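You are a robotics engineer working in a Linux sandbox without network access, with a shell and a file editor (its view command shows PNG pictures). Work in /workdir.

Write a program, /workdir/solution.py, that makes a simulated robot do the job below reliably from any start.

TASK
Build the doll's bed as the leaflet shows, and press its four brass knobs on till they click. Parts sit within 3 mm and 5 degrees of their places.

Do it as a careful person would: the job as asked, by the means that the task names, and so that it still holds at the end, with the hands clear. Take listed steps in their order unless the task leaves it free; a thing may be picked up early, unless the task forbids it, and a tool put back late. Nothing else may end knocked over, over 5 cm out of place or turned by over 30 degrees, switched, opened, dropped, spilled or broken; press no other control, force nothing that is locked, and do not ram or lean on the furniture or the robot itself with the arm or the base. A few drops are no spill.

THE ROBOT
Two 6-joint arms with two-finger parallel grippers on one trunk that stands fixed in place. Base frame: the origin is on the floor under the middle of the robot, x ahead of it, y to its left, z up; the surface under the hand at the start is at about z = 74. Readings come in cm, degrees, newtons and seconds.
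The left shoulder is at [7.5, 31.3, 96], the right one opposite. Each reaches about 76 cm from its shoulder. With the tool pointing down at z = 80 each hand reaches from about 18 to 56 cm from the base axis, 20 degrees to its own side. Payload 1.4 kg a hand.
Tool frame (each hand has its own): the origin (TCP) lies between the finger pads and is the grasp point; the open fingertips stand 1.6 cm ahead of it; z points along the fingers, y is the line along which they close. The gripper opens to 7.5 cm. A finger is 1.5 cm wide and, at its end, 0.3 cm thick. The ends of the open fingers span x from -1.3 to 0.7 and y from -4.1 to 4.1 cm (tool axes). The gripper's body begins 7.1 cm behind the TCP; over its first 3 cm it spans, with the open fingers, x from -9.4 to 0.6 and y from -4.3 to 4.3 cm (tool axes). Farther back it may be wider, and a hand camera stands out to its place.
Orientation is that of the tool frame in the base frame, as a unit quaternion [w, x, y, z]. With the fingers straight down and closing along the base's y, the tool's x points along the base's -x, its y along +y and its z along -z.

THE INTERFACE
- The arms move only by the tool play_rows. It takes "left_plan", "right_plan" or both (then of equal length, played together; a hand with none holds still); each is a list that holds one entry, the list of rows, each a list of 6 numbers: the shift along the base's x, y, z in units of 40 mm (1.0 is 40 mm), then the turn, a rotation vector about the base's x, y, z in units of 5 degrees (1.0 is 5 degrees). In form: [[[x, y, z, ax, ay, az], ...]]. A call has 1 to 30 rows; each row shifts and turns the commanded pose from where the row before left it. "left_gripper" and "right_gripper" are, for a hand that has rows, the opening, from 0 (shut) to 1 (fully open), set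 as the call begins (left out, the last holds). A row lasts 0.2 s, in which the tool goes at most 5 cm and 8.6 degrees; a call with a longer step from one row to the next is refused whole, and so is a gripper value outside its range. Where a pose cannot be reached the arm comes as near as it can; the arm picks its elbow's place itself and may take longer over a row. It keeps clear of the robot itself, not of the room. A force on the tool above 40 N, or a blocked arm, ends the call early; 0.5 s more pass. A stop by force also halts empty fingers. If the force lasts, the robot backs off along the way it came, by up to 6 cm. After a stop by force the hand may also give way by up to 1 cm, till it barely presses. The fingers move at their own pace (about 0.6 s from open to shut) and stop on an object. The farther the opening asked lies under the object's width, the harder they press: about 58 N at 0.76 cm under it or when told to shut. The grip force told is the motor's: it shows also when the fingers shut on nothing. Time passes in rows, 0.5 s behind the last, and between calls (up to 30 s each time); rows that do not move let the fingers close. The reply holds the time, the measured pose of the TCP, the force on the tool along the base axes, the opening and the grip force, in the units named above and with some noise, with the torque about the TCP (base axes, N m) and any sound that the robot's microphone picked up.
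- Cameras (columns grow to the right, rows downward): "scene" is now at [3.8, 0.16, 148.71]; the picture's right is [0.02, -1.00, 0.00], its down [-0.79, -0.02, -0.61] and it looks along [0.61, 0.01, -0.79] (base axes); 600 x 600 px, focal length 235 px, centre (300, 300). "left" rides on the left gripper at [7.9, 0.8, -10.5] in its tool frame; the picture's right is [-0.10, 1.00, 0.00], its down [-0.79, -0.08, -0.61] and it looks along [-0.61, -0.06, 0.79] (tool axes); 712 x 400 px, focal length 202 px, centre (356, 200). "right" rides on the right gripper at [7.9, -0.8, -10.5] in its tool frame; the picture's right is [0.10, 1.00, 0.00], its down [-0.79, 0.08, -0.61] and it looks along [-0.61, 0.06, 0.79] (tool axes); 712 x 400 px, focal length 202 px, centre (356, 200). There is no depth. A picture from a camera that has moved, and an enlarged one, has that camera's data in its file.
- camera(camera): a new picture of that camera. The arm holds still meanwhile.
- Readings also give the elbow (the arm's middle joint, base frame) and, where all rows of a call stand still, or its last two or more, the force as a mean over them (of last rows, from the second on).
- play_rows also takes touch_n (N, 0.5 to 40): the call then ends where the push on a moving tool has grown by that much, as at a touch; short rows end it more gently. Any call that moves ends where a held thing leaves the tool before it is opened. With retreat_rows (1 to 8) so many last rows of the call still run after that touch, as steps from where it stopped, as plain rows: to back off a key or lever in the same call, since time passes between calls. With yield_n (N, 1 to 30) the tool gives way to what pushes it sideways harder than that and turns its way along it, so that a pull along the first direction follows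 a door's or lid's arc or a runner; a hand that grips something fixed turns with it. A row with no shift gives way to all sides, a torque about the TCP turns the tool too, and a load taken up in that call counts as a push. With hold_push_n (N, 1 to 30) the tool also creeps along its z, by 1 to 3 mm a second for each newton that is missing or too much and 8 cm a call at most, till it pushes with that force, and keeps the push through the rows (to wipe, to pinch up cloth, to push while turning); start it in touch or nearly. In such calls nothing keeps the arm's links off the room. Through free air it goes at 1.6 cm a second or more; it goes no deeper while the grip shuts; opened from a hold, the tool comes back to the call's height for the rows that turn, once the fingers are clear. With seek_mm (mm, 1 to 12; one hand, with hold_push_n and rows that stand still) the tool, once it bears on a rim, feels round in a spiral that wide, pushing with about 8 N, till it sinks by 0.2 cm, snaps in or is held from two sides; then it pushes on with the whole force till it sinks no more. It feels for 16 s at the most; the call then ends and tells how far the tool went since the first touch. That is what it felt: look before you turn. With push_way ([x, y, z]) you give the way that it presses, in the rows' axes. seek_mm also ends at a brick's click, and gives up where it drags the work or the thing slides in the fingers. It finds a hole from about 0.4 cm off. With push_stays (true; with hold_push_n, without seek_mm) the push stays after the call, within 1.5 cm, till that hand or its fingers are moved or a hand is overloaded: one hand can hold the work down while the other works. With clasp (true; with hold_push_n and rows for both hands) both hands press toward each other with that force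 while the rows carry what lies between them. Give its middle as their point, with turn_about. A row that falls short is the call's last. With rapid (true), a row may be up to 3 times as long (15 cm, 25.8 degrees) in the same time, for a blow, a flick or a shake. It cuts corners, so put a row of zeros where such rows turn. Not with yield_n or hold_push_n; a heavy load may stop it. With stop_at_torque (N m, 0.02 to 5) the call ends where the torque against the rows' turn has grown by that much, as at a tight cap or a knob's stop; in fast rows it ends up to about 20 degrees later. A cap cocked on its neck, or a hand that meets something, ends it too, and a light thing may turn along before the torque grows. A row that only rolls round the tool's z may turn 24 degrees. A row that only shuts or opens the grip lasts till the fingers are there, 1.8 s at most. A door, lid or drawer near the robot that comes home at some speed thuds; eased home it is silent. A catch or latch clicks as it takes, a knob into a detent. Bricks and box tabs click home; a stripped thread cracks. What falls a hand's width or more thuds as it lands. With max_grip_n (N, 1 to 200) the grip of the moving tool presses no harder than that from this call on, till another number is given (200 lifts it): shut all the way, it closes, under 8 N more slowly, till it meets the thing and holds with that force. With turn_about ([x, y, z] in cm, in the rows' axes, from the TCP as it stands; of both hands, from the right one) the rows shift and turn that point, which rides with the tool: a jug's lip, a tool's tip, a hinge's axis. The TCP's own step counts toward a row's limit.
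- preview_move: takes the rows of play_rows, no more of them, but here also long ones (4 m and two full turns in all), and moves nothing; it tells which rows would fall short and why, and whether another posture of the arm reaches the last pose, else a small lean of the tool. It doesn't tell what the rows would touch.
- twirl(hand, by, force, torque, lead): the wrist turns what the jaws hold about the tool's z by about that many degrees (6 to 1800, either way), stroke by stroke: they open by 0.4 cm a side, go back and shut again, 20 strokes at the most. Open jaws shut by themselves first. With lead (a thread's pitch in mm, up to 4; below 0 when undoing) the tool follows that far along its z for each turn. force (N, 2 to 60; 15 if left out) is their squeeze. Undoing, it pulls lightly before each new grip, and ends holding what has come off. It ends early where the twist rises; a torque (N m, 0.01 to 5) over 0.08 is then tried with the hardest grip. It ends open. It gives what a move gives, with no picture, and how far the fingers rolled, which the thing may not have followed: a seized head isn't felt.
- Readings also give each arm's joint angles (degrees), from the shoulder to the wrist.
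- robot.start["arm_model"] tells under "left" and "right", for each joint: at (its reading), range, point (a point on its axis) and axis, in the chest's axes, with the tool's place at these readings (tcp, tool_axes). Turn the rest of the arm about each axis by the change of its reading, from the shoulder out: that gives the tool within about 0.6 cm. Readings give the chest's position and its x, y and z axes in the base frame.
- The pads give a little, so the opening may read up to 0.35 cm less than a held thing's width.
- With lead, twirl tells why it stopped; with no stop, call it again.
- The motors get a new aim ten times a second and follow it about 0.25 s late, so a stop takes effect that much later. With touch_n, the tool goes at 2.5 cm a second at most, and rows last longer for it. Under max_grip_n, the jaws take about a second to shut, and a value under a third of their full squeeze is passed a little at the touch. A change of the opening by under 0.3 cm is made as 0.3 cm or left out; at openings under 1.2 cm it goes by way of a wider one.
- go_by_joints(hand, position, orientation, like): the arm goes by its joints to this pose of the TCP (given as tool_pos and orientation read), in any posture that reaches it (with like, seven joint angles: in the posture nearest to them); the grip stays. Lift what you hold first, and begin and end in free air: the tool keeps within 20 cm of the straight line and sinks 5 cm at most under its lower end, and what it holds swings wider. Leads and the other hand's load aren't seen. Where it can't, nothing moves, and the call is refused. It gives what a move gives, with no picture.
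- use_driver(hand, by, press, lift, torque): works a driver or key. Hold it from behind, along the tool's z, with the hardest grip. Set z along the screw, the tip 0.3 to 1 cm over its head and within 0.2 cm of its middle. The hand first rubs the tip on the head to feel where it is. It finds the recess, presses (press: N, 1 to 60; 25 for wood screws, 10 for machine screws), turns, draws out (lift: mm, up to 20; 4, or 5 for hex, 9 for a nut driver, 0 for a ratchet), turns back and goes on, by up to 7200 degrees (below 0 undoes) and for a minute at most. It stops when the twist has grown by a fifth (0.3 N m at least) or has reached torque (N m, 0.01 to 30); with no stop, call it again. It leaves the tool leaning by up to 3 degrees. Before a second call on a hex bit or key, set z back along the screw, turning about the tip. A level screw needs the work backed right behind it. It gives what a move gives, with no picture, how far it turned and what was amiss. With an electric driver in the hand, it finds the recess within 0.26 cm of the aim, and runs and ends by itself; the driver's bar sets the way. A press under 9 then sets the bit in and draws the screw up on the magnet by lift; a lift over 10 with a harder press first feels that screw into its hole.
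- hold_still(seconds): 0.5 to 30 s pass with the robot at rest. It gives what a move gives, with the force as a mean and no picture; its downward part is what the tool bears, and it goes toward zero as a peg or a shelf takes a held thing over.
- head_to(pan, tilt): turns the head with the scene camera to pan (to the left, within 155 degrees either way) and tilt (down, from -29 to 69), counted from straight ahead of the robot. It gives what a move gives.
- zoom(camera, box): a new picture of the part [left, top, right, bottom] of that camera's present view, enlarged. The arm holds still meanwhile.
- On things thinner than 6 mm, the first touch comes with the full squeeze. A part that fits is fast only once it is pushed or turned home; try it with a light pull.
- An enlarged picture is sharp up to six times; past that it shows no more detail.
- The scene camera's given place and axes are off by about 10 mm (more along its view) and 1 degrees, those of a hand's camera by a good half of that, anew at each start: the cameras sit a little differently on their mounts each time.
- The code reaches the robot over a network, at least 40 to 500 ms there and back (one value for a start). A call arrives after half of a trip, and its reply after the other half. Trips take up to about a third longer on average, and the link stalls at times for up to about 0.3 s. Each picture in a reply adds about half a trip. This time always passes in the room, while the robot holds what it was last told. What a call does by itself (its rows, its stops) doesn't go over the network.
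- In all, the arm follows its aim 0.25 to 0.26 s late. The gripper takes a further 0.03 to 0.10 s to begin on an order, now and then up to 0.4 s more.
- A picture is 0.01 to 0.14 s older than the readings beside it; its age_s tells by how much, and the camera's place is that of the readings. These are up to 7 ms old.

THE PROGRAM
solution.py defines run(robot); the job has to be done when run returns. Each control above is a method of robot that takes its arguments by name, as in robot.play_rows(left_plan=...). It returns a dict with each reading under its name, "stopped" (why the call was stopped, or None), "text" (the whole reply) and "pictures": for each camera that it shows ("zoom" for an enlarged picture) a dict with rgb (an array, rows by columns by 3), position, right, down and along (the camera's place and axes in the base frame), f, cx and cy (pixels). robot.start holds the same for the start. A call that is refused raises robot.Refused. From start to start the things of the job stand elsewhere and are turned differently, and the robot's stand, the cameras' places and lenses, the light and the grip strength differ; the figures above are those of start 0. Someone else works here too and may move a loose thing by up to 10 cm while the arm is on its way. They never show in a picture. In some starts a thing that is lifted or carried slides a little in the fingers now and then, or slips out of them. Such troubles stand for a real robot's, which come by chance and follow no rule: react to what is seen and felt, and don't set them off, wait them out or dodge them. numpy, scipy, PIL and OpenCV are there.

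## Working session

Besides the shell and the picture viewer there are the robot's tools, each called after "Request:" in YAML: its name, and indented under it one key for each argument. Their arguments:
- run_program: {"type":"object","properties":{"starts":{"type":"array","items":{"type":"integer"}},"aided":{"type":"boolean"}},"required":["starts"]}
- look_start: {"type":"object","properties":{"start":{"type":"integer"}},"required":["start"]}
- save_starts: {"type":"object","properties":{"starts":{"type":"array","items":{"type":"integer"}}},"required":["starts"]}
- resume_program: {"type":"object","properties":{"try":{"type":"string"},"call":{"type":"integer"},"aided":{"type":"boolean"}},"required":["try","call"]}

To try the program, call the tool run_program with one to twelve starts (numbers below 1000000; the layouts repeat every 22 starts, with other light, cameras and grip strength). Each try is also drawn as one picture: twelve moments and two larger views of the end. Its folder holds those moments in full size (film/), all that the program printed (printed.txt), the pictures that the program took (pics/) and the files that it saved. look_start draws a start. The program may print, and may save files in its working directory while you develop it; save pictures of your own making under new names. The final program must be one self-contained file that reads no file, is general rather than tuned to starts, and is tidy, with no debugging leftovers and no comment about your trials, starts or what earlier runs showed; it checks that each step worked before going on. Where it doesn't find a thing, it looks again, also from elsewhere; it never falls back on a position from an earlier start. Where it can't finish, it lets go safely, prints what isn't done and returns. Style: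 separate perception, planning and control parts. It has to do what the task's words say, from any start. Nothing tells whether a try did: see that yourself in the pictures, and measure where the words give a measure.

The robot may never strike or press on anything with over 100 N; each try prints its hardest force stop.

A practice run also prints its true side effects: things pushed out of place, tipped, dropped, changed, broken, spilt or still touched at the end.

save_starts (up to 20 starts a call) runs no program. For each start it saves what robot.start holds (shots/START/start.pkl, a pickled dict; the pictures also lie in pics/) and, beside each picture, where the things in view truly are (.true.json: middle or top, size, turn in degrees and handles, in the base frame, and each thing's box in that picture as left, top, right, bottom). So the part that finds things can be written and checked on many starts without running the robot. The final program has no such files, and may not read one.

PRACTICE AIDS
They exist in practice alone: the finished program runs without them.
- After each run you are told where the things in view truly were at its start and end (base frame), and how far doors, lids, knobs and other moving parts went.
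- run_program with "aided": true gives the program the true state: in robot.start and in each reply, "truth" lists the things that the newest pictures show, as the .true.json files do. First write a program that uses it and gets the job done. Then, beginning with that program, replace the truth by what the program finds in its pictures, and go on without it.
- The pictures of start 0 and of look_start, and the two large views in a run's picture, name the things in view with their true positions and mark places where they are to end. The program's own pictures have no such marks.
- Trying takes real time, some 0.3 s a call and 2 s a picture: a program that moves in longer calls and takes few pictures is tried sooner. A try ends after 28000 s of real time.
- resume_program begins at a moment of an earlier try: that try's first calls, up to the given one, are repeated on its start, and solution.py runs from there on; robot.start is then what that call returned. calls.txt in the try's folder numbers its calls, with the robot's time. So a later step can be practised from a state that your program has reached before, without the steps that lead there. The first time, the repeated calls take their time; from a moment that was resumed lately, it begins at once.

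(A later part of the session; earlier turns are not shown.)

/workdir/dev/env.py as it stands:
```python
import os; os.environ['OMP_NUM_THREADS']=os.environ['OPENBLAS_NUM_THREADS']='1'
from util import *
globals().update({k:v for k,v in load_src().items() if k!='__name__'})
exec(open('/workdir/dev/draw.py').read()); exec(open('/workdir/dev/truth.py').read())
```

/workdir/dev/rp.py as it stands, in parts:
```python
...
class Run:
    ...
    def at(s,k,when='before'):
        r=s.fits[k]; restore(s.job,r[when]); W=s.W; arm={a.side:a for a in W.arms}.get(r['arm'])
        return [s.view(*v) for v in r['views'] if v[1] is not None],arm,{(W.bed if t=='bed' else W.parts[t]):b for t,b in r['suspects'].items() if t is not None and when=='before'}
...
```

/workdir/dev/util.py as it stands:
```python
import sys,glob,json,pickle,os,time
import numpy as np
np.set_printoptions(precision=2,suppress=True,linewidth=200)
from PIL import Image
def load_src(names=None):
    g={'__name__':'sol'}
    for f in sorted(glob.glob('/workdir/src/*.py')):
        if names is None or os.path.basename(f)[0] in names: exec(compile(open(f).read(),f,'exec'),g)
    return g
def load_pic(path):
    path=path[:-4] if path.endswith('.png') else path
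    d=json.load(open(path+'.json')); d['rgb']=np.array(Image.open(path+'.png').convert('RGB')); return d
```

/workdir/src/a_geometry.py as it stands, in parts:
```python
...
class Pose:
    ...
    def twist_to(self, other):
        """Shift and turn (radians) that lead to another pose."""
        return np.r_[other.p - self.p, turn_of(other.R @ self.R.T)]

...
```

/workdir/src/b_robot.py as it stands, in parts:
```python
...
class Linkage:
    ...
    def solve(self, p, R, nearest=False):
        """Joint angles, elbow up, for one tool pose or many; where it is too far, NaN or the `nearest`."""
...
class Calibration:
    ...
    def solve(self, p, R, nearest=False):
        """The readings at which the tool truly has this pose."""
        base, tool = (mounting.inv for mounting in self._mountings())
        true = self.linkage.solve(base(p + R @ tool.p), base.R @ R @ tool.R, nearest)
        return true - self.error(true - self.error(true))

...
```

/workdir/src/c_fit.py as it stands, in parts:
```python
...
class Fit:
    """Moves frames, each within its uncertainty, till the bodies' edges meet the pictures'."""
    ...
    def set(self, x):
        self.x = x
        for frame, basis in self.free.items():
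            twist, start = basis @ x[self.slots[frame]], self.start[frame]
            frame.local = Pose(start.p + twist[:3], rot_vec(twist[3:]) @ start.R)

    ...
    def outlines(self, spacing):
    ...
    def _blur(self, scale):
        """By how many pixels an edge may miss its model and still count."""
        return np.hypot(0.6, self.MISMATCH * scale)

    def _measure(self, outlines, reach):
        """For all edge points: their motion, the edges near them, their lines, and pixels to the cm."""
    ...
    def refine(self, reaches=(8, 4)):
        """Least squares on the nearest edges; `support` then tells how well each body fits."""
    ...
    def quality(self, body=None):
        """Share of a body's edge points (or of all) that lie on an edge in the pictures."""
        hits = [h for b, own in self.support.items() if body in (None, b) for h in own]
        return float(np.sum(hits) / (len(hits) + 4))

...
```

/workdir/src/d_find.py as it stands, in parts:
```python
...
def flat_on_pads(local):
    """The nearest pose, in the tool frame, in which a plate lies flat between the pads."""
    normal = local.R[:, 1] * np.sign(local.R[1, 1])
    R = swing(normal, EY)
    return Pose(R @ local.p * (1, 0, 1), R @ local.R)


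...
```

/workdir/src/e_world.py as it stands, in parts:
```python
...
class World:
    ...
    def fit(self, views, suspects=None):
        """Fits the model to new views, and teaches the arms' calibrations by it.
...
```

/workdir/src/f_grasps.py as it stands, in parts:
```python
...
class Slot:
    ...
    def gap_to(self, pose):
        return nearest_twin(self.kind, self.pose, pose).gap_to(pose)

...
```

View /tmp/l1.png

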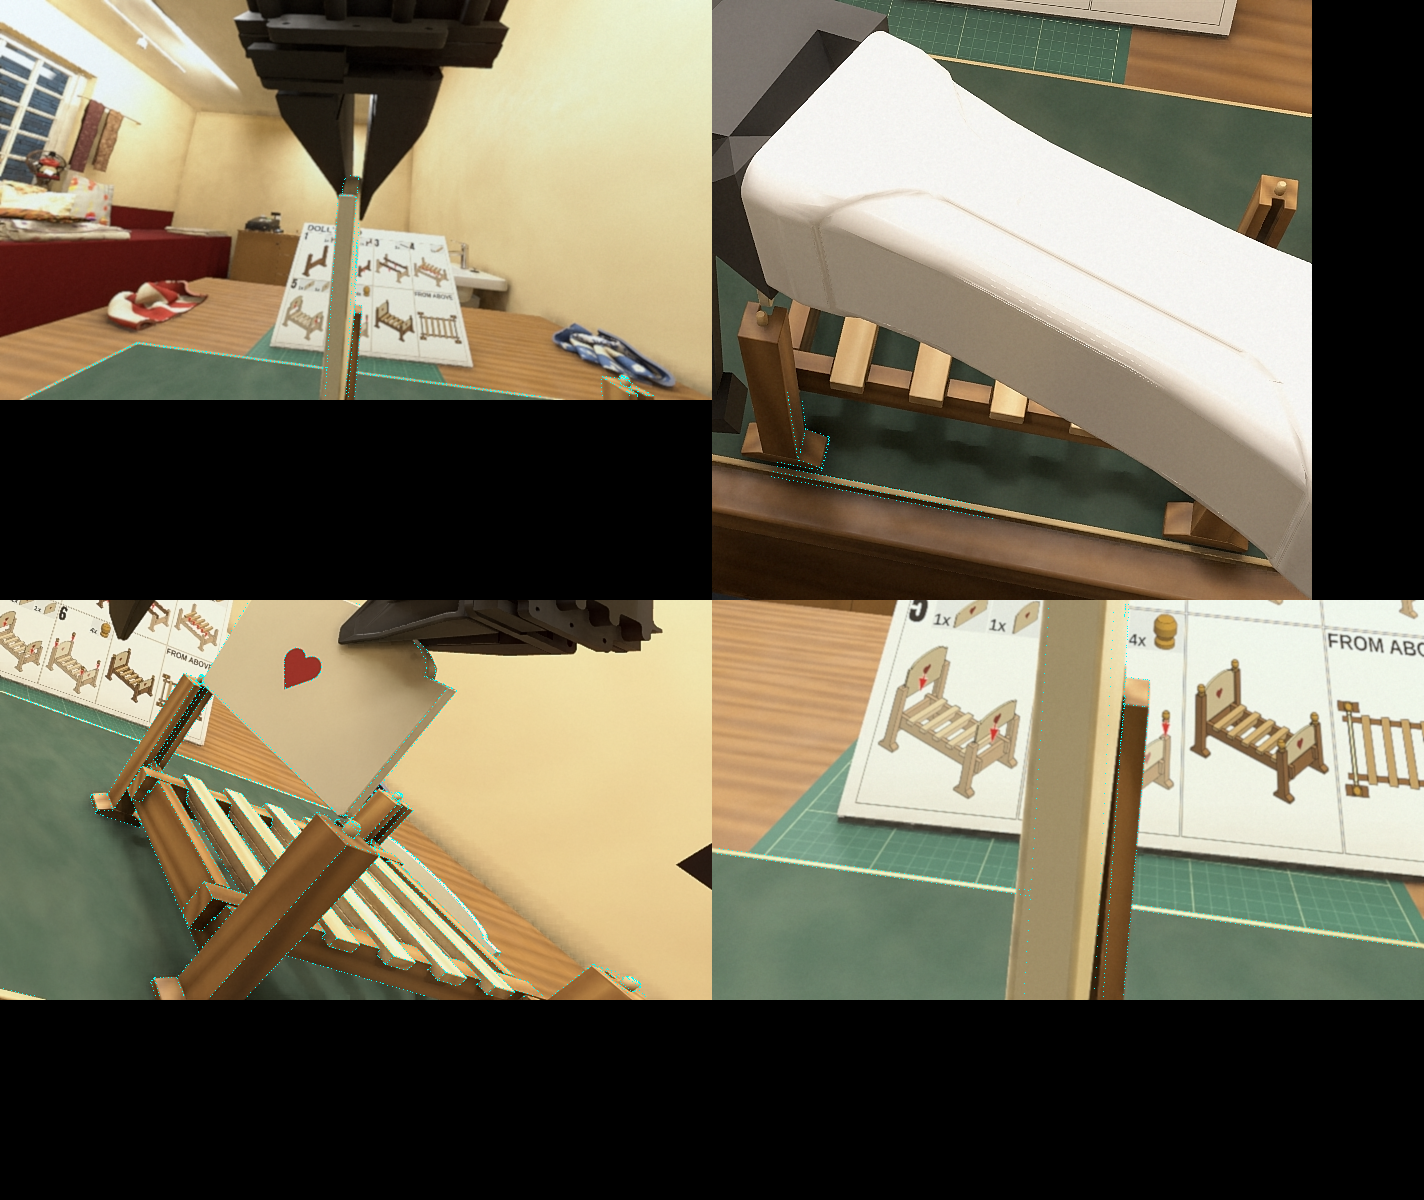

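View /tmp/l.png

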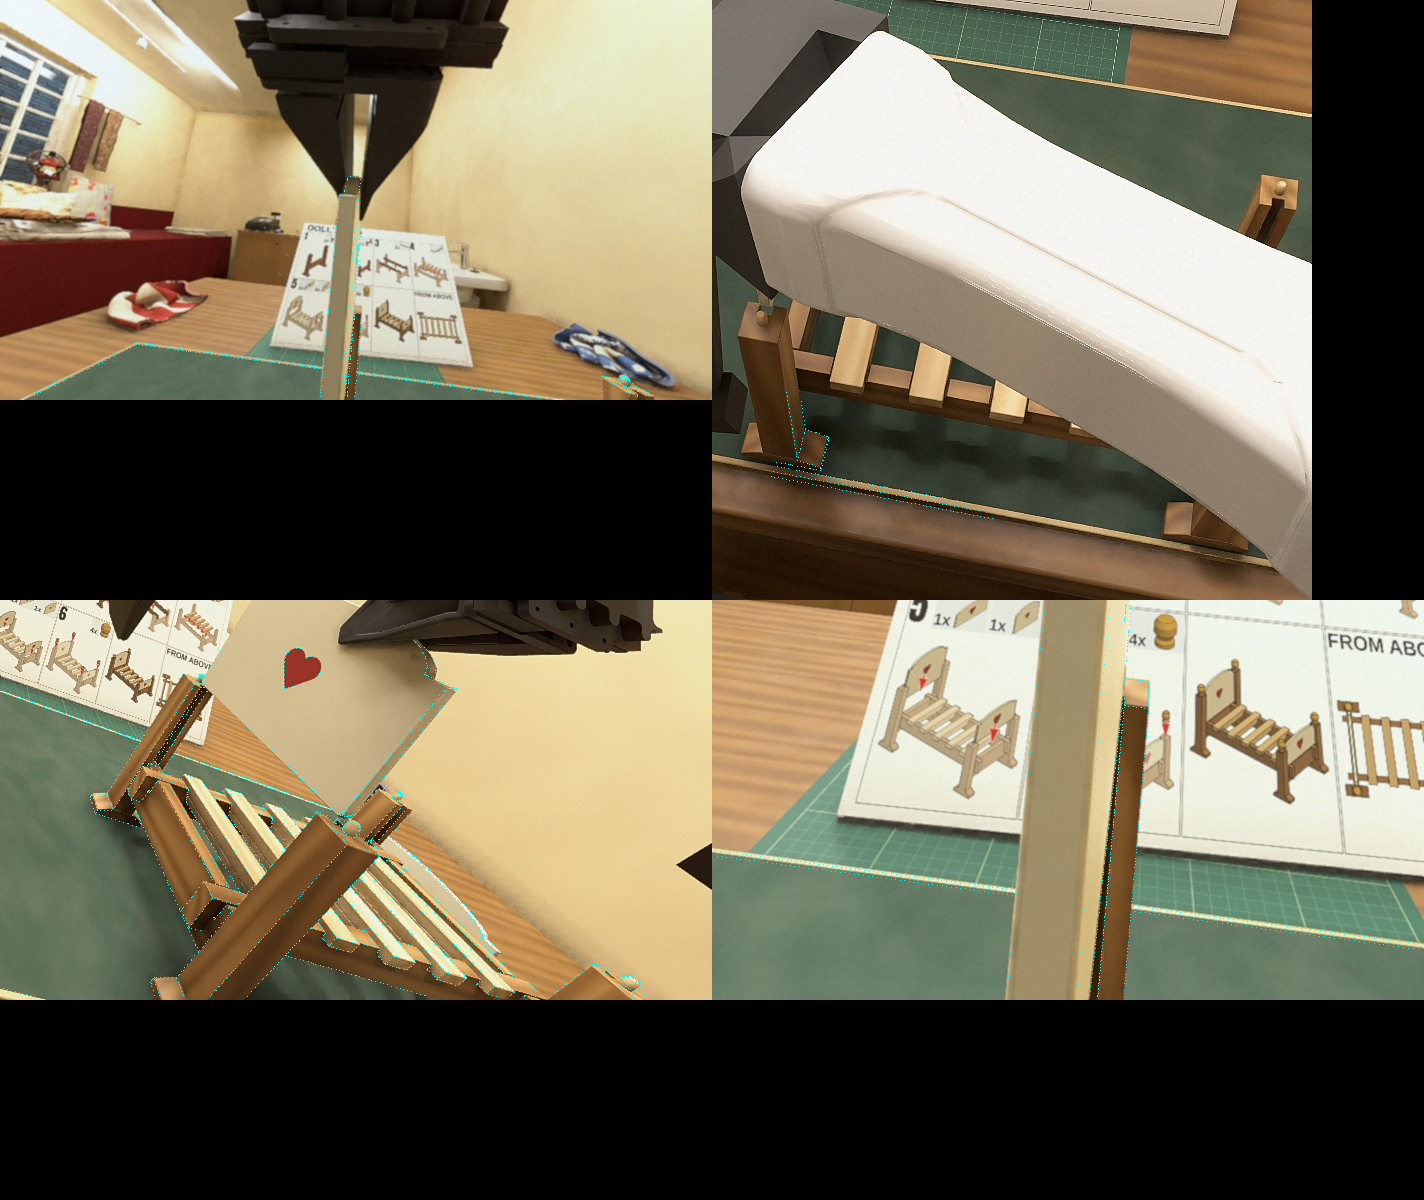

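```bash
cd /workdir && sed -n 120,341p src/c_fit.py; grep -n -A10 "def flat_on_pads" src/d_find.py; grep -n -A8 "def pivoted" src/*.py
```

```text
        index = np.unique(key, return_index=True)[1]
        index = index[length[index] > 0.2]
        for other in others:
            if len(index):
                into = other.pose.inv
                grow = -0.015 if other is body else other.solid.veil
                index = index[~other.solid.hides((into @ pose)(self.points[index]), into(eye), grow)]
        self.points, self.tangents, self.lines = (a[index] for a in (self.points, self.tangents, self.lines))

    def image(self):
        """Pixels, unit normals in the picture, and foreshortening of the edge points."""
        pose = self.body.pose
        pixels, depth = self.view.project(pose(self.points))
        way = self.view.project(pose(self.points + 0.01 * self.tangents))[0] - pixels
        length = np.linalg.norm(way, axis=1) * depth / (0.01 * self.view.f)
        return pixels, unit(way)[:, ::-1] * (1, -1), length

    def motion(self, free):
        """Pixel motion of each point for a unit step of each unknown."""
        points, camera = self.body.pose(self.points), self.view.camera.pose
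        local = camera.inv(points)
        columns = []
        for frame, basis in free.items():
            sign = self.body.rides_on(frame) - self.view.camera.rides_on(frame)
            axes = np.eye(3) if frame.parent is None else frame.parent.pose.R
            shift, turn = (axes @ basis[:3]).T, (axes @ basis[3:]).T
            columns.append(sign * (shift + cross(turn[None], (points - frame.pose.p)[:, None])))
        move = np.concatenate(columns, 1) @ camera.R
        flat = local[:, None, :2] / local[:, None, 2:]
        return (move[..., :2] - flat * move[..., 2:]) * (self.view.f / local[:, 2, None, None])


def freedom(shift, turn):
    """Independent uncertainties of a pose: cm along, and degrees about, its parent's axes."""
    basis = np.diag(np.r_[np.broadcast_to(shift, 3), np.radians(np.broadcast_to(turn, 3))])
    return basis[:, basis.any(0)]


def pivoted(basis, lever):
    """These uncertainties with their turns about a point from which the origin lies `lever` away."""
    return np.vstack([basis[:3] + cross(basis[3:].T, lever).T, basis[3:]])


def on_table(shift, turn):
    return freedom((shift, shift, 0), (0, 0, turn))


class Fit:
    """Moves frames, each within its uncertainty, till the bodies' edges meet the pictures'."""

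    POINT_ERROR, LINE_ERROR = 0.6, 0.3  # pixels
    MODEL_ERROR, MISMATCH, GRAIN = 0.02, 0.035, 0.035  # cm

    def __init__(self, views, bodies, free, screens=(), spacing=9):
        self.views, self.bodies, self.free, self.spacing = views, list(bodies), free, spacing
        self.screens = self.bodies + [s for s in screens if s not in self.bodies]
        self.start = {frame: frame.local for frame in free}
        ends = np.cumsum([basis.shape[1] for basis in free.values()])
        self.slots = {f: slice(e - b.shape[1], e) for (f, b), e in zip(free.items(), ends)}
        self.x = np.zeros(ends[-1])
        self.covariance = np.eye(ends[-1])
        self.support = {}

    def set(self, x):
        self.x = x
        for frame, basis in self.free.items():
            twist, start = basis @ x[self.slots[frame]], self.start[frame]
            frame.local = Pose(start.p + twist[:3], rot_vec(twist[3:]) @ start.R)

    def search_for(self, frame, bodies, views=None):
        """Coarse search for one of the frames alone, by some of the bodies."""
        frame.local = self.start[frame]
        alone = Fit(views or self.views, bodies, {frame: self.free[frame]}, self.screens, self.spacing)
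        alone.search(tries=300 * len(alone.x))
        self.x[self.slots[frame]] = alone.x

    def try_tilts(self, plate, known):
        """Refines a plate from a pose known earlier and from many tilts; seen edge-on, its edges look alike."""
        found, plate.local = self.x[self.slots[plate]], self.start[plate]
        alone = Fit(self.views, [plate], {plate: self.free[plate]}, self.screens, self.spacing)
        known = np.linalg.solve(self.free[plate], plate.local.twist_to(known))
        tilts = sorted(itertools.product(np.arange(-2, 3) * 0.8, repeat=2), key=norm)[:21]
        starts = [known] + [known * (1, 0, 1, 0, 1, 0) + (0, 0, 0, a, 0, b) for a, b in tilts] + [found]
        self.x[self.slots[plate]] = alone.refine_best(starts, (7, 4, 3), caution=0.008).x
        self.set(self.x)
        self.refine((4, 3))

    def undo(self):
        self.set(np.zeros_like(self.x))

    def outlines(self, spacing):
        centres = np.array([s.pose(s.solid.centre) for s in self.screens])
        radii = np.array([s.solid.radius + s.solid.veil for s in self.screens])
        found = []
        for view in self.views:
            rays = centres - view.camera.pose.p
            away = np.linalg.norm(rays, axis=1)
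            spread = np.where(away > radii, np.arcsin(np.minimum(radii / away, 1)), np.pi)
            frame = unit(view.rays([(0, 0), view.size / 2, view.size]))
            field = np.arccos(frame @ frame[1] - 1e-9).max()
            for i, body in enumerate(self.bodies):
                if np.arccos(unit(rays[i]) @ frame[1] * 0.999999) < field + spread[i]:
                    apart = np.arccos(unit(rays) @ unit(rays[i]) * 0.999999)
                    before = (apart < spread + spread[i]) & (away - radii < away[i] + radii[i])
                    others = view.outside(self.screens[k] for k in np.flatnonzero(before))
                    found.append(Outline(view, body, others, spacing))
        return [outline for outline in found if len(outline.points) > 2]

    def search(self, tries=2500, most=260):
        """Coarse search for the best overlay within the uncertainties; returns its score."""
        random = np.random.default_rng(0)
        outlines = self.outlines(self.spacing)
        if not outlines:
            return 0.0
        sets = []
        for outline in outlines:
            pixels, normals, _ = outline.image()
            pick = random.permutation(len(pixels))[:max(25, most // len(outlines))]
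            angle = np.arctan2(normals[pick, 1], normals[pick, 0])
            bins = np.round(angle / np.pi * View.BINS).astype(int) % View.BINS
            sets.append((outline.view, pixels[pick], bins, outline.motion(self.free)[pick]))
        count = sum(len(pixels) for _, pixels, _, _ in sets)
        spread = sum(np.einsum("nka,nla->kl", m, m) for *_, m in sets) / count
        power, axes = np.linalg.eigh(spread)
        reach = np.sqrt(np.maximum(power, 1e-9))
        blur = max(1.5, reach.max() / 3.5)
        steps = (random.normal(size=(tries, len(reach))) * 1.2 * reach / np.hypot(reach, blur)) @ axes.T
        while True:
            score = -0.004 * np.sum((self.x + steps) ** 2, 1)
            for view, pixels, bins, motion in sets:
                own = np.sqrt(np.mean(np.sum(motion ** 2, (1, 2))) / reach.dot(reach))
                shrink = int(2 ** np.clip(np.round(np.log2(blur * own / 1.3 + 1e-9)), 0, 4))
                maps = view.edge_map(shrink)
                spots = [np.clip((pixels[:, a] + steps @ motion[..., a].T + 0.5) / shrink + 1,
                                 0, maps.shape[2 - a] - 1).astype(np.int32) for a in (0, 1)]
                score = score + maps[bins, spots[1], spots[0]].sum(1) / count
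            order = np.argsort(-score)
            if blur <= 1.5:
                self.set(self.x + steps[order[0]])
                return float(score[order[0]])
            wander = np.minimum(1.0 * blur / reach, 0.8)
            blur = max(1.5, blur / 1.6)
            parents = steps[order[(random.random(tries // 2) ** 2 * tries / 25).astype(int)]]
            steps = np.vstack([steps[order[:20]],
                               parents + (random.normal(size=parents.shape) * wander) @ axes.T])

    def _blur(self, scale):
        """By how many pixels an edge may miss its model and still count."""
        return np.hypot(0.6, self.MISMATCH * scale)

    def _measure(self, outlines, reach):
        """For all edge points: their motion, the edges near them, their lines, and pixels to the cm."""
        parts, lines = [], 0
        for outline in outlines:
            pixels, normals, _ = outline.image()
            scale = outline.view.f / outline.view.project(outline.body.pose(outline.points))[1]
            own = np.unique(outline.lines, return_inverse=True)[1]
            blur = self._blur(np.median(scale))
            edges = outline.view.edges_across(pixels, normals, max(reach, 2.5 * blur), self.GRAIN * np.median(scale))
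            parts.append((np.einsum("nka,na->nk", outline.motion(self.free), normals), *edges, own + lines, scale))
            lines += own.max() + 1
        return [np.concatenate(part) for part in zip(*parts)]

    def _solve(self, rows, offsets, like, lines, scale):
        """The least-squares step and its normal matrix; the points of a line share one error."""
        share = like.sum(1) + 1e-9
        rows = np.c_[rows, np.sum(like * offsets, 1) / share]
        weight = share / self.POINT_ERROR ** 2
        common = np.hypot(self.LINE_ERROR, self.MODEL_ERROR * scale)
        by_line = sparse.csr_matrix((weight * common, (lines, np.arange(len(lines)))))
        sums = by_line @ rows
        normal = rows.T @ (rows * weight[:, None]) - sums.T @ (sums / (1 + by_line @ common)[:, None])
        pull, normal = normal[:-1, -1] - self.x, normal[:-1, :-1] + np.eye(len(self.x))
        return np.linalg.solve(normal, pull), normal

    def refine(self, reaches=(8, 4)):
        """Least squares on the nearest edges; `support` then tells how well each body fits."""
        self.support = {}
        for reach in reaches:
            outlines = self.outlines(self.spacing)
            if not outlines:
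                return self
            rows, offsets, strength, lines, scale = self._measure(outlines, reach)
            step, blur = np.zeros_like(self.x), self._blur(scale)[:, None]
            for width in np.geomspace(reach / 2, reach / 8, 6):
                miss = offsets - (rows @ step)[:, None]
                like = strength * np.exp(-0.5 * miss ** 2 / (width ** 2 + blur ** 2))
                like /= like.sum(1, keepdims=True) + 0.25
                step, normal = self._solve(rows, offsets, like, lines, scale)
            self.set(self.x + step)
        self.covariance = np.linalg.inv(normal)
        hits = np.split(like.sum(1) / 0.8, np.cumsum([len(o.points) for o in outlines])[:-1])
        for outline, hit in zip(outlines, hits):
            self.support.setdefault(outline.body, []).extend(hit)
        return self

    def refine_best(self, starts, reaches, caution=0.0):
        """Refines from each of several starts and keeps the best result.

        The earlier one wins a near tie; with `caution`, also the one that strays least from what was expected.
        """
        results = []
        for k, x in enumerate(starts):
            self.set(x)
            self.refine(reaches)
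            merit = self.quality() - 0.001 * k - caution * self.x @ self.x
            results.append((merit, self.x, self.covariance, self.support))
        _, x, self.covariance, self.support = max(results, key=first)
        self.set(x)
        return self

    def spread(self, frame):
        """Covariance of a frame's fitted shift and turn."""
        return self.free[frame] @ self.covariance[self.slots[frame], self.slots[frame]] @ self.free[frame].T

    def quality(self, body=None):
        """Share of a body's edge points (or of all) that lie on an edge in the pictures."""
        hits = [h for b, own in self.support.items() if body in (None, b) for h in own]
        return float(np.sum(hits) / (len(hits) + 4))

    def seen(self, body):
        return len(self.support.get(body, ()))
106:def flat_on_pads(local):
107-    """The nearest pose, in the tool frame, in which a plate lies flat between the pads."""
108-    normal = local.R[:, 1] * np.sign(local.R[1, 1])
109-    R = swing(normal, EY)
110-    return Pose(R @ local.p * (1, 0, 1), R @ local.R)
111-
112-
113-def looseness(kind, pose, tilting=False):
114-    """How a resting part may differ from a rough guess."""
115-    if kind == "knob":
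116-        tilt = 12 if tilting or pose.tilt > 120 else 3
src/c_fit.py:158:def pivoted(basis, lever):
src/c_fit.py-159-    """These uncertainties with their turns about a point from which the origin lies `lever` away."""
src/c_fit.py-160-    return np.vstack([basis[:3] + cross(basis[3:].T, lever).T, basis[3:]])
src/c_fit.py-161-
src/c_fit.py-162-
src/c_fit.py-163-def on_table(shift, turn):
src/c_fit.py-164-    return freedom((shift, shift, 0), (0, 0, turn))
src/c_fit.py-165-
src/c_fit.py-166-
```

```bash
cd /workdir && cat > /tmp/t.py <<'E'
import sys; sys.path.insert(0,'/workdir/dev')
from rp import *
import env
r=Run('049_start165'); W=r.W
for k in (106,111,115,116):
    V,a,S=r.at(k)
    pl=[p for p in S if getattr(p,'family','')=='panel'][0]
    known=pl.local
    print('known in tool: normal',known.R[:,1].round(3),'p',known.p.round(2), 'flat gap',known.gap_to(flat_on_pads(known)))
    old=Fit.refine_best
    def rb(self,starts,reaches,caution=0.0):
        out=[]
        for x in starts:
            self.set(x); self.refine(reaches); out.append((self.quality(),self.x@self.x,self.quality(pl),self.x[self.slots[pl]].round(1)))
        for o in out[:3]+sorted(out,key=lambda o:-o[0])[:2]: print('   ',np.round(o[:3],2),o[3])
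        print('   --'); return old(self,starts,reaches,caution)
    Fit.refine_best=rb
    f=W.fit(V,S); Fit.refine_best=old
    print(k,f.quality(),f.quality(pl),known.gap_to(pl.local),f.x[f.slots[pl]].round(1))
E
python /tmp/t.py
```

```text
known in tool: normal [-0.01  1.   -0.  ] p [7.24 0.   7.13] flat gap (0.0024830157447167556, 0.3074360972778519)
    [ 0.8  25.61  0.57] [-0.1  2.3 -0.2  0.6 -0.3 -1.9]
    [ 0.8  27.7   0.58] [-0.1  2.3 -0.2  0.6 -0.3 -1.9]
    [ 0.8  28.82  0.56] [-0.1  2.3 -0.2  0.5 -0.3 -1.9]
    [ 0.8  27.7   0.58] [-0.1  2.3 -0.2  0.6 -0.3 -1.9]
    [ 0.8  25.61  0.57] [-0.1  2.3 -0.2  0.6 -0.3 -1.9]
   --
    [0.57 4.73 0.57] [-0.1  1.6 -0.1  0.3 -0.2 -1.4]
    [0.57 4.01 0.57] [-0.1  1.4 -0.1  0.3 -0.2 -1.3]
    [ 0.52 12.01  0.52] [-0.1  2.6 -0.2  0.6 -0.3 -2.2]
    [0.87 1.4  0.87] [ 0.   1.  -0.1 -0.7  0.  -0.1]
    [0.85 0.16 0.85] [-0.  -0.4  0.  -0.1 -0.   0. ]
   --
106 0.8098695625549913 0.567047058758405 (0.15536278623933558, 2.1998437222838105) [ 0.   1.9 -0.3  0.1 -0.2 -1.5]
known in tool: normal [-0.  1. -0.] p [ 7.22 -0.01  7.07] flat gap (0.005707826934332644, 0.157501419255495)
    [ 0.82 29.09  0.68] [ 0.   2.5 -0.2  0.9 -0.3 -1.7]
    [ 0.82 28.42  0.68] [ 0.   2.5 -0.2  0.9 -0.3 -1.7]
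    [ 0.82 28.66  0.66] [ 0.   2.5 -0.2  0.9 -0.3 -1.7]
    [ 0.82 28.42  0.68] [ 0.   2.5 -0.2  0.9 -0.3 -1.7]
    [ 0.82 29.09  0.68] [ 0.   2.5 -0.2  0.9 -0.3 -1.7]
   --
    [0.67 8.12 0.67] [ 0.   2.2 -0.2  1.  -0.3 -1.5]
    [0.65 9.21 0.65] [ 0.   2.3 -0.2  1.  -0.3 -1.6]
    [ 0.67 10.37  0.67] [ 0.   2.6 -0.2  0.9 -0.3 -1.7]
    [0.88 1.37 0.88] [ 0.1  0.9 -0.1 -0.7 -0.  -0.1]
    [0.84 0.24 0.84] [ 0.  -0.4  0.1 -0.2 -0.   0. ]
   --
111 0.8161332205508351 0.6232203654515004 (0.186131060294414, 2.3897231291946035) [ 0.1  2.3 -0.3  0.2 -0.3 -1.7]
known in tool: normal [-0.  1. -0.] p [ 7.24 -0.01  7.06] flat gap (0.010231180195670958, 0.22053614526334955)
    [ 0.81 30.01  0.62] [-0.   2.4 -0.1  1.  -0.3 -1.6]
    [ 0.81 25.67  0.62] [-0.   2.7 -0.2  1.  -0.3 -1.8]
    [ 0.81 23.96  0.63] [-0.   2.4 -0.2  0.8 -0.3 -1.7]
    [ 0.81 25.67  0.62] [-0.   2.7 -0.2  1.  -0.3 -1.8]
    [ 0.81 23.96  0.63] [-0.   2.4 -0.2  0.8 -0.3 -1.7]
   --
    [0.66 9.09 0.66] [-0.   2.4 -0.2  1.  -0.3 -1.6]
    [ 0.62 10.48  0.62] [-0.   2.5 -0.2  0.9 -0.3 -1.8]
    [0.64 9.75 0.64] [-0.   2.4 -0.2  0.8 -0.3 -1.7]
    [0.85 0.51 0.85] [-0.  -0.6  0.1 -0.3 -0.   0.1]
    [0.84 0.77 0.84] [-0.  -0.8  0.2 -0.2  0.   0.2]
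   --
115 0.8179526099862648 0.6239114407376041 (0.32501332772054753, 2.9652892105438546) [ 0.   2.5 -0.2  0.9 -0.3 -1.8]
known in tool: normal [0.04 1.   0.02] p [ 7.07 -0.26  7.18] flat gap (0.2610339819318317, 2.407442904812353)
    [ 0.84 27.6   0.72] [-0.1 -2.6  0.4 -0.6  0.4  0.5]
    [ 0.84 25.73  0.73] [-0.1 -2.6  0.4 -0.6  0.4  0.5]
    [ 0.84 20.75  0.71] [-0.1 -2.   0.3 -0.4  0.4  0.3]
    [ 0.84 25.73  0.73] [-0.1 -2.6  0.4 -0.6  0.4  0.5]
    [ 0.84 20.75  0.71] [-0.1 -2.   0.3 -0.4  0.4  0.3]
   --
    [0.58 2.72 0.58] [-0.2 -1.2  0.5  0.7  0.5  0.5]
    [0.72 2.76 0.72] [-0.1 -1.6  0.3 -0.4  0.3  0.1]
    [ 0.7  10.24  0.7 ] [-0.1 -3.   0.4 -0.7  0.4  0.6]
    [0.82 1.48 0.82] [-0.1 -1.1  0.2 -0.3  0.4  0.2]
    [0.82 1.66 0.82] [-0.1 -1.1  0.2 -0.3  0.4  0.2]
   --
116 0.8315654853446344 0.6987360405799158 (0.33135669543941726, 4.006602028346833) [-0.2 -3.4  0.5 -0.8  0.4  0.7]
```

```bash
cd /workdir && sed -n 1,120p src/c_fit.py; cat > /tmp/t.py <<'E'
import sys; sys.path.insert(0,'/workdir/dev')
from rp import *
r=Run('049_start165'); W=r.W
V,a,S=r.at(106)
pl=[p for p in S if getattr(p,'family','')=='panel'][0]
known=pl.local
got={}
old=Fit.try_tilts
def tt(self,plate,kn): got['f']=self; raise KeyboardInterrupt
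Fit.try_tilts=tt
try: W.fit(V,S)
except KeyboardInterrupt: pass
f=got['f']; pl.local=f.start[pl]
al=Fit(f.views,[pl],{pl:f.free[pl]},f.screens,f.spacing)
al.set(np.linalg.solve(f.free[pl],pl.local.twist_to(known)))
for it,reach in enumerate((7,4,3)):
    O=al.outlines(9)
    print('x',al.x.round(2))
    for o in O:
        rows,off,st,lines,scale=al._measure([o],reach); blur=al._blur(scale)[:,None]
        like=st*np.exp(-0.5*off**2/((reach/2)**2+blur**2)); like/=like.sum(1,keepdims=True)+0.25
        for l in np.unique(lines):
            m=lines==l
            if m.sum()>6 and it==0: print('  view',f.views.index(o.view),'n',m.sum(),'scale',scale[m].mean().round(),'p',o.points[m].mean(0).round(1),'hit',like[m].sum(1).mean().round(2),'off',((like*off)[m].sum()/(like[m].sum()+1e-9)).round(1),'rows',rows[m].mean(0).round(1))
    al.refine((reach,)); print(al.quality())
E
python /tmp/t.py
```

```text
# ======================================================================================
# Perception: fitting models to the edges in pictures
# ======================================================================================

class View:
    """A picture with the frame of its camera (x right, y down, z along)."""

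    BINS = 8
    BLOOM = 0.7  # pixels by which the bright side of an edge grows, for its slope in the log picture

    def __init__(self, picture, camera):
        self.rgb = np.ascontiguousarray(picture["rgb"])
        self.camera = camera
        self.f = float(picture["f"])
        self.centre = np.array([picture["cx"], picture["cy"]], float) - 0.5
        self.size = np.array(self.rgb.shape[1::-1])
        self.log = np.log(self.rgb.astype(np.float32) + 24)
        self.smooth = cv2.GaussianBlur(self.log, (0, 0), 0.9)
        self._edge_maps, self._blurred = {}, {}

    def project(self, points):
        """Pixels and depths of points."""
        local = self.camera.pose.inv(points)
        depth = local[..., 2]
        return self.centre + self.f * local[..., :2] / np.maximum(depth, 0.1)[..., None], depth

    def shows(self, points, border=2):
        pixels, depth = self.project(points)
        return (depth > 1) & np.all((pixels > border) & (pixels < self.size - 1 - border), -1)

    def rays(self, pixels):
        flat = (np.asarray(pixels, float) - self.centre) / self.f
        return np.concatenate([flat, np.ones_like(flat[..., :1])], -1) @ self.camera.pose.R.T

    def on_level(self, pixels, z):
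        rays, eye = self.rays(pixels), self.camera.pose.p
        return eye + rays * ((z - eye[2]) / rays[..., 2:])

    def blurred(self, sigma):
        if sigma not in self._blurred:
            self._blurred[sigma] = cv2.GaussianBlur(self.log, (0, 0), sigma)
        return self._blurred[sigma]

    def outside(self, bodies):
        """The bodies, less the camera's own housing."""
        return [b for b in bodies if not (b.solid is CAMERA_MOUNT and b.parent is self.camera.parent)]

    def cover(self, bodies):
        """Mask of the pixels that these bodies take up."""
        mask = np.zeros(self.rgb.shape[:2], np.uint8)
        for body in self.outside(bodies):
            for low, high in body.solid.bulk:
                corners = body.pose(box(*np.c_[low, high].ravel()))
                depth = self.project(corners)[1] - 1
                a, b = np.nonzero((depth[:, None] > 0) & (depth <= 0))
                cuts = corners[a] + (corners[b] - corners[a]) * (depth[a] / (depth[a] - depth[b]))[:, None]
                if depth.max() > 0:
                    pixels = self.project(np.vstack([corners[depth > 0], cuts]))[0]
                    cv2.fillConvexPoly(mask, cv2.convexHull(pixels.astype(np.int32)), 1)
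        return mask

    def edge_map(self, shrink):
        """Edge strength for each direction of the normal, in a shrunken picture."""
        if shrink not in self._edge_maps:
            small = cv2.resize(self.smooth, None, fx=1 / shrink, fy=1 / shrink,
                               interpolation=cv2.INTER_AREA)
            gx, gy = (cv2.Sobel(small, cv2.CV_32F, a, 1 - a, scale=1 / 8) for a in (1, 0))
            total = np.ones((1, 3), np.float32)
            xx, yy, xy = (cv2.transform(a * b, total) for a, b in ((gx, gx), (gy, gy), (gx, gy)))
            power = np.sqrt(xx + yy) + 1e-6
            strength = power / (power + 0.09)
            c, s = (xx - yy) / power ** 2, 2 * xy / power ** 2
            maps = []
            for angle in np.arange(self.BINS) * 2 * np.pi / self.BINS:
                match = np.maximum(c * np.float32(np.cos(angle)) + s * np.float32(np.sin(angle)), 0)
                maps.append(np.pad(cv2.GaussianBlur(strength * match ** 2, (0, 0), 0.8), 1))
            self._edge_maps[shrink] = np.array(maps)
        return self._edge_maps[shrink]

    def edges_across(self, pixels, normals, reach, grain, keep=4):
        """Offsets and strengths of the clearest edges along each normal, blind to detail finer than `grain`."""
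        step = max(1.0, reach / 14, grain)
        along = np.arange(-np.ceil(reach / step) - 2, np.ceil(reach / step) + 3) * step
        tangents = normals[:, ::-1] * (1, -1)
        image = self.smooth if step < 1.5 else self.blurred(round(step) * 0.6)
        profile = 0
        for side in (-2.0, 0.0, 2.0):
            grid = (pixels + side * tangents)[:, None] + along[:, None] * normals[:, None]
            profile = profile + cv2.remap(image, grid.astype(np.float32), None, cv2.INTER_LINEAR,
                                          borderMode=cv2.BORDER_REPLICATE) / 3
        rise = (profile[:, 2:] - profile[:, :-2]) / 2
        slope = np.linalg.norm(rise, axis=2)
        before, here, after = slope[:, :-2], slope[:, 1:-1], slope[:, 2:]
        peaks = np.where((here >= before) & (here > after), here, 0)
        fine = 0.5 * (before - after) / np.minimum(before - 2 * here + after, -1e-9)
        best = np.argsort(-peaks, axis=1)[:, :keep]
        bloom = self.BLOOM * rise[:, 1:-1].mean(2)
        offsets = np.take_along_axis(along[2:-2] + step * (np.clip(fine, -1, 1) + bloom), best, 1)
        peaks = np.take_along_axis(peaks, best, 1) ** 2
        return offsets, peaks / (peaks + 0.05 ** 2)


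class Outline:
    """Points on the edges of one body that one view shows."""

    def __init__(self, view, body, others, spacing):
        self.view, self.body = view, body
        solid, pose, eye = body.solid, body.pose, view.camera.pose.p
        sight = pose.inv(eye) - solid.points
        face_a, face_b = (np.sum(sight * n, 1) > 0 for n in (solid.normals_a, solid.normals_b))
        index = np.flatnonzero((face_a ^ face_b) | (solid.sharp & face_a))
        index = index[view.shows(pose(solid.points[index]), 3)]
        self.points, self.tangents, self.lines = (a[index] for a in (solid.points, solid.tangents, solid.lines))
        pixels, normals, length = self.image()
        direction = np.round(np.arctan2(normals[:, 1], normals[:, 0]) / np.pi * 6) % 6
        cell = np.floor(pixels / spacing)
        key = ((cell[:, 0] * 1000 + cell[:, 1]) * 6 + direction) * 64 + self.lines % 64
        index = np.unique(key, return_index=True)[1]
x [ 0.   -0.75  0.   -0.06 -0.    0.25]
  view 0 n 25 scale 32.0 p [-7.9 -0.3  5.7] hit 0.84 off -0.5 rows [ 0.2  1.9 -0.4  1.7  0.5  4.2]
  view 0 n 25 scale 32.0 p [-7.9  0.3  5.6] hit 0.8 off 0.8 rows [ 0.6  1.9 -1.3  1.7  1.3  4.2]
  view 0 n 12 scale 14.0 p [ 1.7 -0.3  0. ] hit 0.84 off -0.6 rows [ 0.2 -0.9  0.1  2.4  0.2 -2.1]
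  view 0 n 10 scale 9.0 p [ 7.9 -0.3  4.8] hit 0.8 off -0.6 rows [-0.  -0.6  0.   2.3 -0.   0.1]
  view 2 n 25 scale 19.0 p [-7.9 -0.3  4.8] hit 0.81 off -0.3 rows [-3.6  0.9  6.5  0.5 -7.5  2.1]
  view 2 n 24 scale 19.0 p [-7.9  0.3  4.6] hit 0.73 off -0.0 rows [-3.6  0.9  6.5  0.8 -7.6  2.2]
  view 2 n 30 scale 14.0 p [-0.6  0.3  0. ] hit 0.81 off -0.5 rows [-4.1 -0.3 -2.3  0.6 -1.3 -0.8]
  view 2 n 14 scale 11.0 p [7.9 0.3 3.9] hit 0.73 off 1.3 rows [-1.3  0.6  2.3 -2.5 -3.2  0.1]
  view 3 n 40 scale 113.0 p [-7.9 -0.3  4.5] hit 0.78 off 2.2 rows [ 0.6  6.8 -1.5  4.7  1.9 17.1]
  view 3 n 39 scale 112.0 p [-7.9  0.3  4.5] hit 0.78 off 1.8 rows [ 2.3  6.7 -4.6  4.5  5.7 17. ]
  view 3 n 36 scale 52.0 p [ 0.9 -0.3  0. ] hit 0.79 off -1.1 rows [ 0.7 -3.1  0.3  7.8  0.5 -7.9]
  view 3 n 10 scale 32.0 p [ 7.9 -0.3  1.4] hit 0.71 off -0.3 rows [-0.  -1.9  0.1  9.1 -0.1 -1.6]
0.8756952823831109
x [-0.05 -0.51  0.02 -0.17  0.01  0.06]
0.6572540251016638
x [-0.04  1.94 -0.14  0.53 -0.19 -1.48]
0.5734552172930154
```

```bash
cd /workdir && sed -i 's/if m.sum()>6 and it==0/if m.sum()>0 and it==1/' /tmp/t.py && python /tmp/t.py
```

```text
x [ 0.   -0.75  0.   -0.06 -0.    0.25]
0.8756952823831109
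x [-0.05 -0.51  0.02 -0.17  0.01  0.06]
  view 0 n 2 scale 25.0 p [-6.6 -0.3  9.3] hit 0.83 off 0.2 rows [-0.  -1.5  0.3 -1.6 -0.1 -1.3]
  view 0 n 2 scale 25.0 p [-6.6  0.3  9.3] hit 0.76 off -1.5 rows [-0.2 -1.5  1.  -1.6 -0.4 -1.2]
  view 0 n 1 scale 25.0 p [-6.5 -0.3  9.4] hit 0.79 off -0.7 rows [-0.1  1.5 -0.5  1.6  0.3  1.2]
  view 0 n 1 scale 24.0 p [-6.5  0.3  9.4] hit 0.77 off 1.3 rows [-0.4  1.4 -1.5  1.6  0.9  1.2]
  view 0 n 25 scale 32.0 p [-7.9 -0.3  5.6] hit 0.78 off 0.7 rows [ 0.2  1.9 -0.4  1.7  0.4  4.2]
  view 0 n 3 scale 30.0 p [-7.9  0.1  8.9] hit 0.84 off -0.1 rows [-8.  -0.  -6.6 -0.  10.9  0. ]
  view 0 n 24 scale 32.0 p [-7.9  0.3  5.6] hit 0.76 off 1.1 rows [ 0.7  1.9 -1.3  1.6  1.3  4.2]
  view 0 n 3 scale 23.0 p [-5.9 -0.3  9.9] hit 0.81 off 0.9 rows [ 0.4 -1.3  0.7 -1.3 -0.4 -0.7]
  view 0 n 1 scale 22.0 p [-5.6  0.3 10.1] hit 0.74 off -1.5 rows [ 1.2 -1.2  2.1 -1.1 -1.1 -0.5]
  view 0 n 2 scale 20.0 p [-4.7  0.  10.5] hit 0.79 off -0.0 rows [ 4.9  0.   4.9  0.  -2.5  0. ]
  view 0 n 1 scale 16.0 p [-1.4 -0.3  6.5] hit 0.72 off -1.5 rows [-0.   0.9 -0.1 -0.9  0.   0.8]
  view 0 n 2 scale 14.0 p [ 0.2 -0.3  6.7] hit 0.74 off 1.0 rows [ 0.  -0.8  0.1  1.2 -0.  -0.4]
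  view 0 n 2 scale 16.0 p [-1.5 -0.3  6.3] hit 0.71 off -1.6 rows [ 0.   1.  -0.1 -0.9  0.1  0.9]
  view 0 n 2 scale 15.0 p [-1.1 -0.3  6.8] hit 0.72 off -1.2 rows [-0.1  0.9 -0.2 -0.9 -0.   0.6]
  view 0 n 1 scale 14.0 p [ 0.5 -0.3  6.9] hit 0.7 off 0.5 rows [ 0.1 -0.8  0.2  1.2  0.1 -0.3]
  view 0 n 4 scale 14.0 p [ 0.6 -0.3  4.6] hit 0.7 off -1.0 rows [-0.   0.8 -0.1 -1.6  0.   0.9]
  view 0 n 1 scale 13.0 p [ 1.4 -0.3  5.6] hit 0.8 off -0.3 rows [-0.   0.8 -0.1 -1.5  0.   0.5]
  view 0 n 1 scale 16.0 p [-1.5 -0.3  5.9] hit 0.73 off -1.4 rows [ 0.1  1.  -0.1 -1.   0.1  1. ]
  view 0 n 12 scale 14.0 p [ 1.6 -0.3  0. ] hit 0.8 off 0.1 rows [ 0.1 -0.9  0.1  2.4  0.1 -2.1]
  view 0 n 2 scale 13.0 p [ 1.5 -0.3  6. ] hit 0.76 off -0.9 rows [ 0.   0.8 -0.1 -1.5  0.   0.4]
  view 0 n 2 scale 16.0 p [-1.4 -0.3  5.7] hit 0.67 off -1.9 rows [ 0.1  1.  -0.1 -1.   0.1  1. ]
  view 0 n 3 scale 15.0 p [-0.5 -0.3  4.5] hit 0.67 off -1.4 rows [ 0.1  0.9 -0.1 -1.4  0.2  1.2]
  view 0 n 1 scale 15.0 p [-0.5 -0.3  6.9] hit 0.71 off 0.9 rows [-0.3 -0.9 -0.   1.  -0.2 -0.5]
  view 0 n 1 scale 13.0 p [ 1.2 -0.3  6.8] hit 0.72 off -0.4 rows [ 0.2  0.8 -0.  -1.3  0.2  0.2]
  view 0 n 1 scale 13.0 p [ 1.6 -0.3  6.2] hit 0.76 off -0.9 rows [ 0.   0.8 -0.1 -1.5  0.1  0.3]
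  view 0 n 1 scale 14.0 p [-0.2 -0.3  6.8] hit 0.74 off 1.0 rows [-0.1 -0.9  0.1  1.1 -0.1 -0.5]
  view 0 n 2 scale 13.0 p [ 1.3 -0.3  6.6] hit 0.74 off -0.7 rows [ 0.1  0.8 -0.  -1.4  0.1  0.3]
  view 0 n 1 scale 10.0 p [ 7.7 -0.3  0. ] hit 0.76 off 0.4 rows [-0.   0.6 -0.  -2.8  0.   0.7]
  view 0 n 10 scale 9.0 p [ 7.9 -0.3  4.8] hit 0.69 off 0.2 rows [-0.  -0.6  0.   2.3 -0.   0.1]
  view 2 n 2 scale 19.0 p [-6.6 -0.3  9.2] hit 0.78 off 0.9 rows [ 1.6 -0.9 -7.5 -0.9  2.8 -0.8]
  view 2 n 1 scale 19.0 p [-6.6  0.3  9.3] hit 0.66 off 1.9 rows [ 1.6 -0.9 -7.4 -1.1  2.5 -0.8]
  view 2 n 2 scale 19.0 p [-6.5 -0.3  9.4] hit 0.79 off -0.5 rows [ 2.   0.8  7.8  0.7 -4.6  0.6]
  view 2 n 1 scale 19.0 p [-6.5  0.3  9.4] hit 0.62 off -1.9 rows [ 1.9  0.8  7.8  1.  -4.8  0.6]
  view 2 n 24 scale 19.0 p [-7.9 -0.3  4.6] hit 0.79 off -0.2 rows [-3.6  0.9  6.5  0.5 -7.7  2.1]
  view 2 n 1 scale 18.0 p [-7.9  0.3  0.2] hit 0.81 off -1.2 rows [-6.3 -0.  -0.1 -0.   0.1  0.1]
  view 2 n 2 scale 20.0 p [-7.9  0.2  8.9] hit 0.78 off -0.6 rows [-6.5 -0.  -3.1 -0.   7.4  0.1]
  view 2 n 25 scale 19.0 p [-7.9  0.3  4.5] hit 0.72 off 0.1 rows [-3.5  0.9  6.4  0.7 -7.7  2.3]
  view 2 n 2 scale 18.0 p [-7.7 -0.1  0. ] hit 0.85 off 0.0 rows [ 6.3  0.   0.  -0.   0.3  0.1]
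  view 2 n 3 scale 19.0 p [-6.7  0.1  8.9] hit 0.67 off -1.0 rows [-6.1 -0.  -3.  -0.   5.4  0. ]
  view 2 n 3 scale 18.0 p [-5.9 -0.3  9.9] hit 0.81 off -0.0 rows [-3.8 -0.5 -6.7 -0.4  4.2 -0.4]
  view 2 n 3 scale 18.0 p [-5.8  0.3 10. ] hit 0.65 off 1.4 rows [-3.8 -0.5 -6.7 -0.6  4.  -0.2]
  view 2 n 1 scale 18.0 p [-7.9 -0.3  0.2] hit 0.75 off 0.6 rows [ 6.3 -0.4 -2.6  0.1  5.8 -1.3]
  view 2 n 2 scale 18.0 p [-7.8  0.3  0.2] hit 0.83 off 0.9 rows [ 6.3 -0.4 -2.6 -0.   5.9 -1.5]
  view 2 n 2 scale 18.0 p [-5.5 -0.3 10.2] hit 0.81 off 0.2 rows [ 4.7  0.4  5.7  0.2 -3.6  0.2]
  view 2 n 1 scale 18.0 p [-5.5  0.3 10.1] hit 0.84 off -0.3 rows [ 4.7  0.4  5.7  0.4 -3.8  0.1]
  view 2 n 2 scale 15.0 p [-1.4  0.3  6.6] hit 0.79 off 0.7 rows [ 1.2  0.7  5.  -0.6 -1.6  0.5]
  view 2 n 2 scale 14.0 p [0.1 0.3 6.7] hit 0.8 off -0.2 rows [-1.2 -0.7 -4.6  0.9  0.4 -0.3]
  view 2 n 1 scale 15.0 p [-1.6  0.3  6.2] hit 0.79 off 0.8 rows [-0.9  0.8  4.8 -0.7 -3.   0.8]
  view 2 n 1 scale 15.0 p [-1.2  0.3  6.8] hit 0.79 off 0.6 rows [ 3.3  0.5  4.4 -0.4  0.1  0.3]
  view 2 n 1 scale 14.0 p [0.5 0.3 6.9] hit 0.8 off -0.2 rows [-3.2 -0.4 -4.   0.6 -1.9 -0.1]
  view 2 n 4 scale 14.0 p [0.5 0.3 4.6] hit 0.8 off 0.3 rows [ 0.9  0.7  4.2 -1.2 -1.6  0.7]
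  view 2 n 1 scale 14.0 p [1.4 0.3 5.6] hit 0.8 off 0.4 rows [ 0.   0.7  4.1 -1.3 -1.5  0.5]
  view 2 n 2 scale 15.0 p [-1.5  0.3  6. ] hit 0.79 off 0.8 rows [-2.6  0.7  3.8 -0.7 -3.7  0.8]
  view 2 n 1 scale 15.0 p [-0.7  0.3 11.1] hit 0.81 off -0.6 rows [-4.9  0.  -2.9 -0.1 -2.3  0.1]
  view 2 n 1 scale 15.0 p [-0.9  0.3  6.9] hit 0.8 off 0.1 rows [ 4.7  0.1  2.7 -0.1  1.9 -0. ]
  view 2 n 4 scale 19.0 p [-7.2 -0.3  8.9] hit 0.76 off -0.6 rows [-6.2 -0.  -3.4  0.   6.4 -0.2]
  view 2 n 30 scale 14.0 p [-0.7  0.3  0. ] hit 0.79 off -0.1 rows [-4.1 -0.3 -2.3  0.6 -1.3 -0.8]
  view 2 n 4 scale 20.0 p [-7.5  0.3  8.9] hit 0.78 off 0.5 rows [ 6.3  0.   3.4  0.1 -6.9 -0. ]
  view 2 n 1 scale 14.0 p [0.9 0.3 6.9] hit 0.8 off 0.2 rows [-4.5 -0.1 -2.4  0.1 -3.6  0.1]
  view 2 n 1 scale 14.0 p [1.5 0.3 5.9] hit 0.79 off 0.5 rows [-1.5  0.7  3.5 -1.3 -2.8  0.4]
  view 2 n 2 scale 15.0 p [-1.4  0.3  5.7] hit 0.79 off 0.8 rows [-4.   0.6  2.5 -0.6 -4.   0.7]
  view 2 n 5 scale 14.0 p [-0.6  0.3  4.6] hit 0.79 off 0.6 rows [-4.3  0.5  1.6 -0.7 -4.9  0.7]
  view 2 n 2 scale 15.0 p [-0.5  0.3  6.9] hit 0.8 off -0.4 rows [ 4.9 -0.2  0.5  0.3  3.2 -0.2]
  view 2 n 2 scale 14.0 p [1.1 0.3 6.8] hit 0.8 off 0.4 rows [-4.6  0.3 -0.3 -0.4 -4.4  0.2]
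  view 2 n 2 scale 14.0 p [1.5 0.3 6.3] hit 0.79 off 0.6 rows [-2.8  0.7  2.7 -1.2 -3.7  0.3]
  view 2 n 2 scale 15.0 p [-0.2  0.3  6.7] hit 0.79 off -0.6 rows [ 4.3 -0.5 -1.3  0.6  3.6 -0.3]
  view 2 n 1 scale 14.0 p [1.4 0.3 6.5] hit 0.79 off 0.5 rows [-3.9  0.5  1.4 -0.9 -4.4  0.2]
  view 2 n 1 scale 11.0 p [7.7 0.3 0. ] hit 0.83 off 0.5 rows [ 0.5  0.6  2.6 -2.8 -0.6  0.7]
  view 2 n 14 scale 11.0 p [7.9 0.3 3.9] hit 0.71 off 0.3 rows [-1.3  0.6  2.3 -2.5 -3.2  0.1]
  view 3 n 40 scale 112.0 p [-7.9 -0.3  4.5] hit 0.72 off 3.5 rows [ 0.6  6.7 -1.4  4.7  1.7 17.1]
  view 3 n 40 scale 112.0 p [-7.9  0.3  4.4] hit 0.71 off 3.6 rows [ 2.3  6.7 -4.4  4.5  5.6 17.1]
  view 3 n 2 scale 49.0 p [ 0.1 -0.3  4. ] hit 0.59 off -2.8 rows [-0.1  3.  -0.4 -5.4  0.2  3.9]
  view 3 n 38 scale 52.0 p [ 0.7 -0.3  0. ] hit 0.75 off -1.9 rows [ 0.5 -3.1  0.3  7.7  0.2 -8. ]
  view 3 n 2 scale 50.0 p [-0.1 -0.3  4.1] hit 0.56 off -3.0 rows [ 0.4  3.  -0.2 -5.2  0.6  4. ]
  view 3 n 2 scale 33.0 p [ 7.8 -0.3  0.1] hit 0.67 off 2.0 rows [-0.   2.  -0.2 -9.5  0.   2.4]
  view 3 n 10 scale 32.0 p [ 7.9 -0.3  1.4] hit 0.67 off 0.6 rows [-0.  -1.9  0.1  9.  -0.2 -1.6]
0.6572540251016638
x [-0.04  1.94 -0.14  0.53 -0.19 -1.48]
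0.5734552172930154
```

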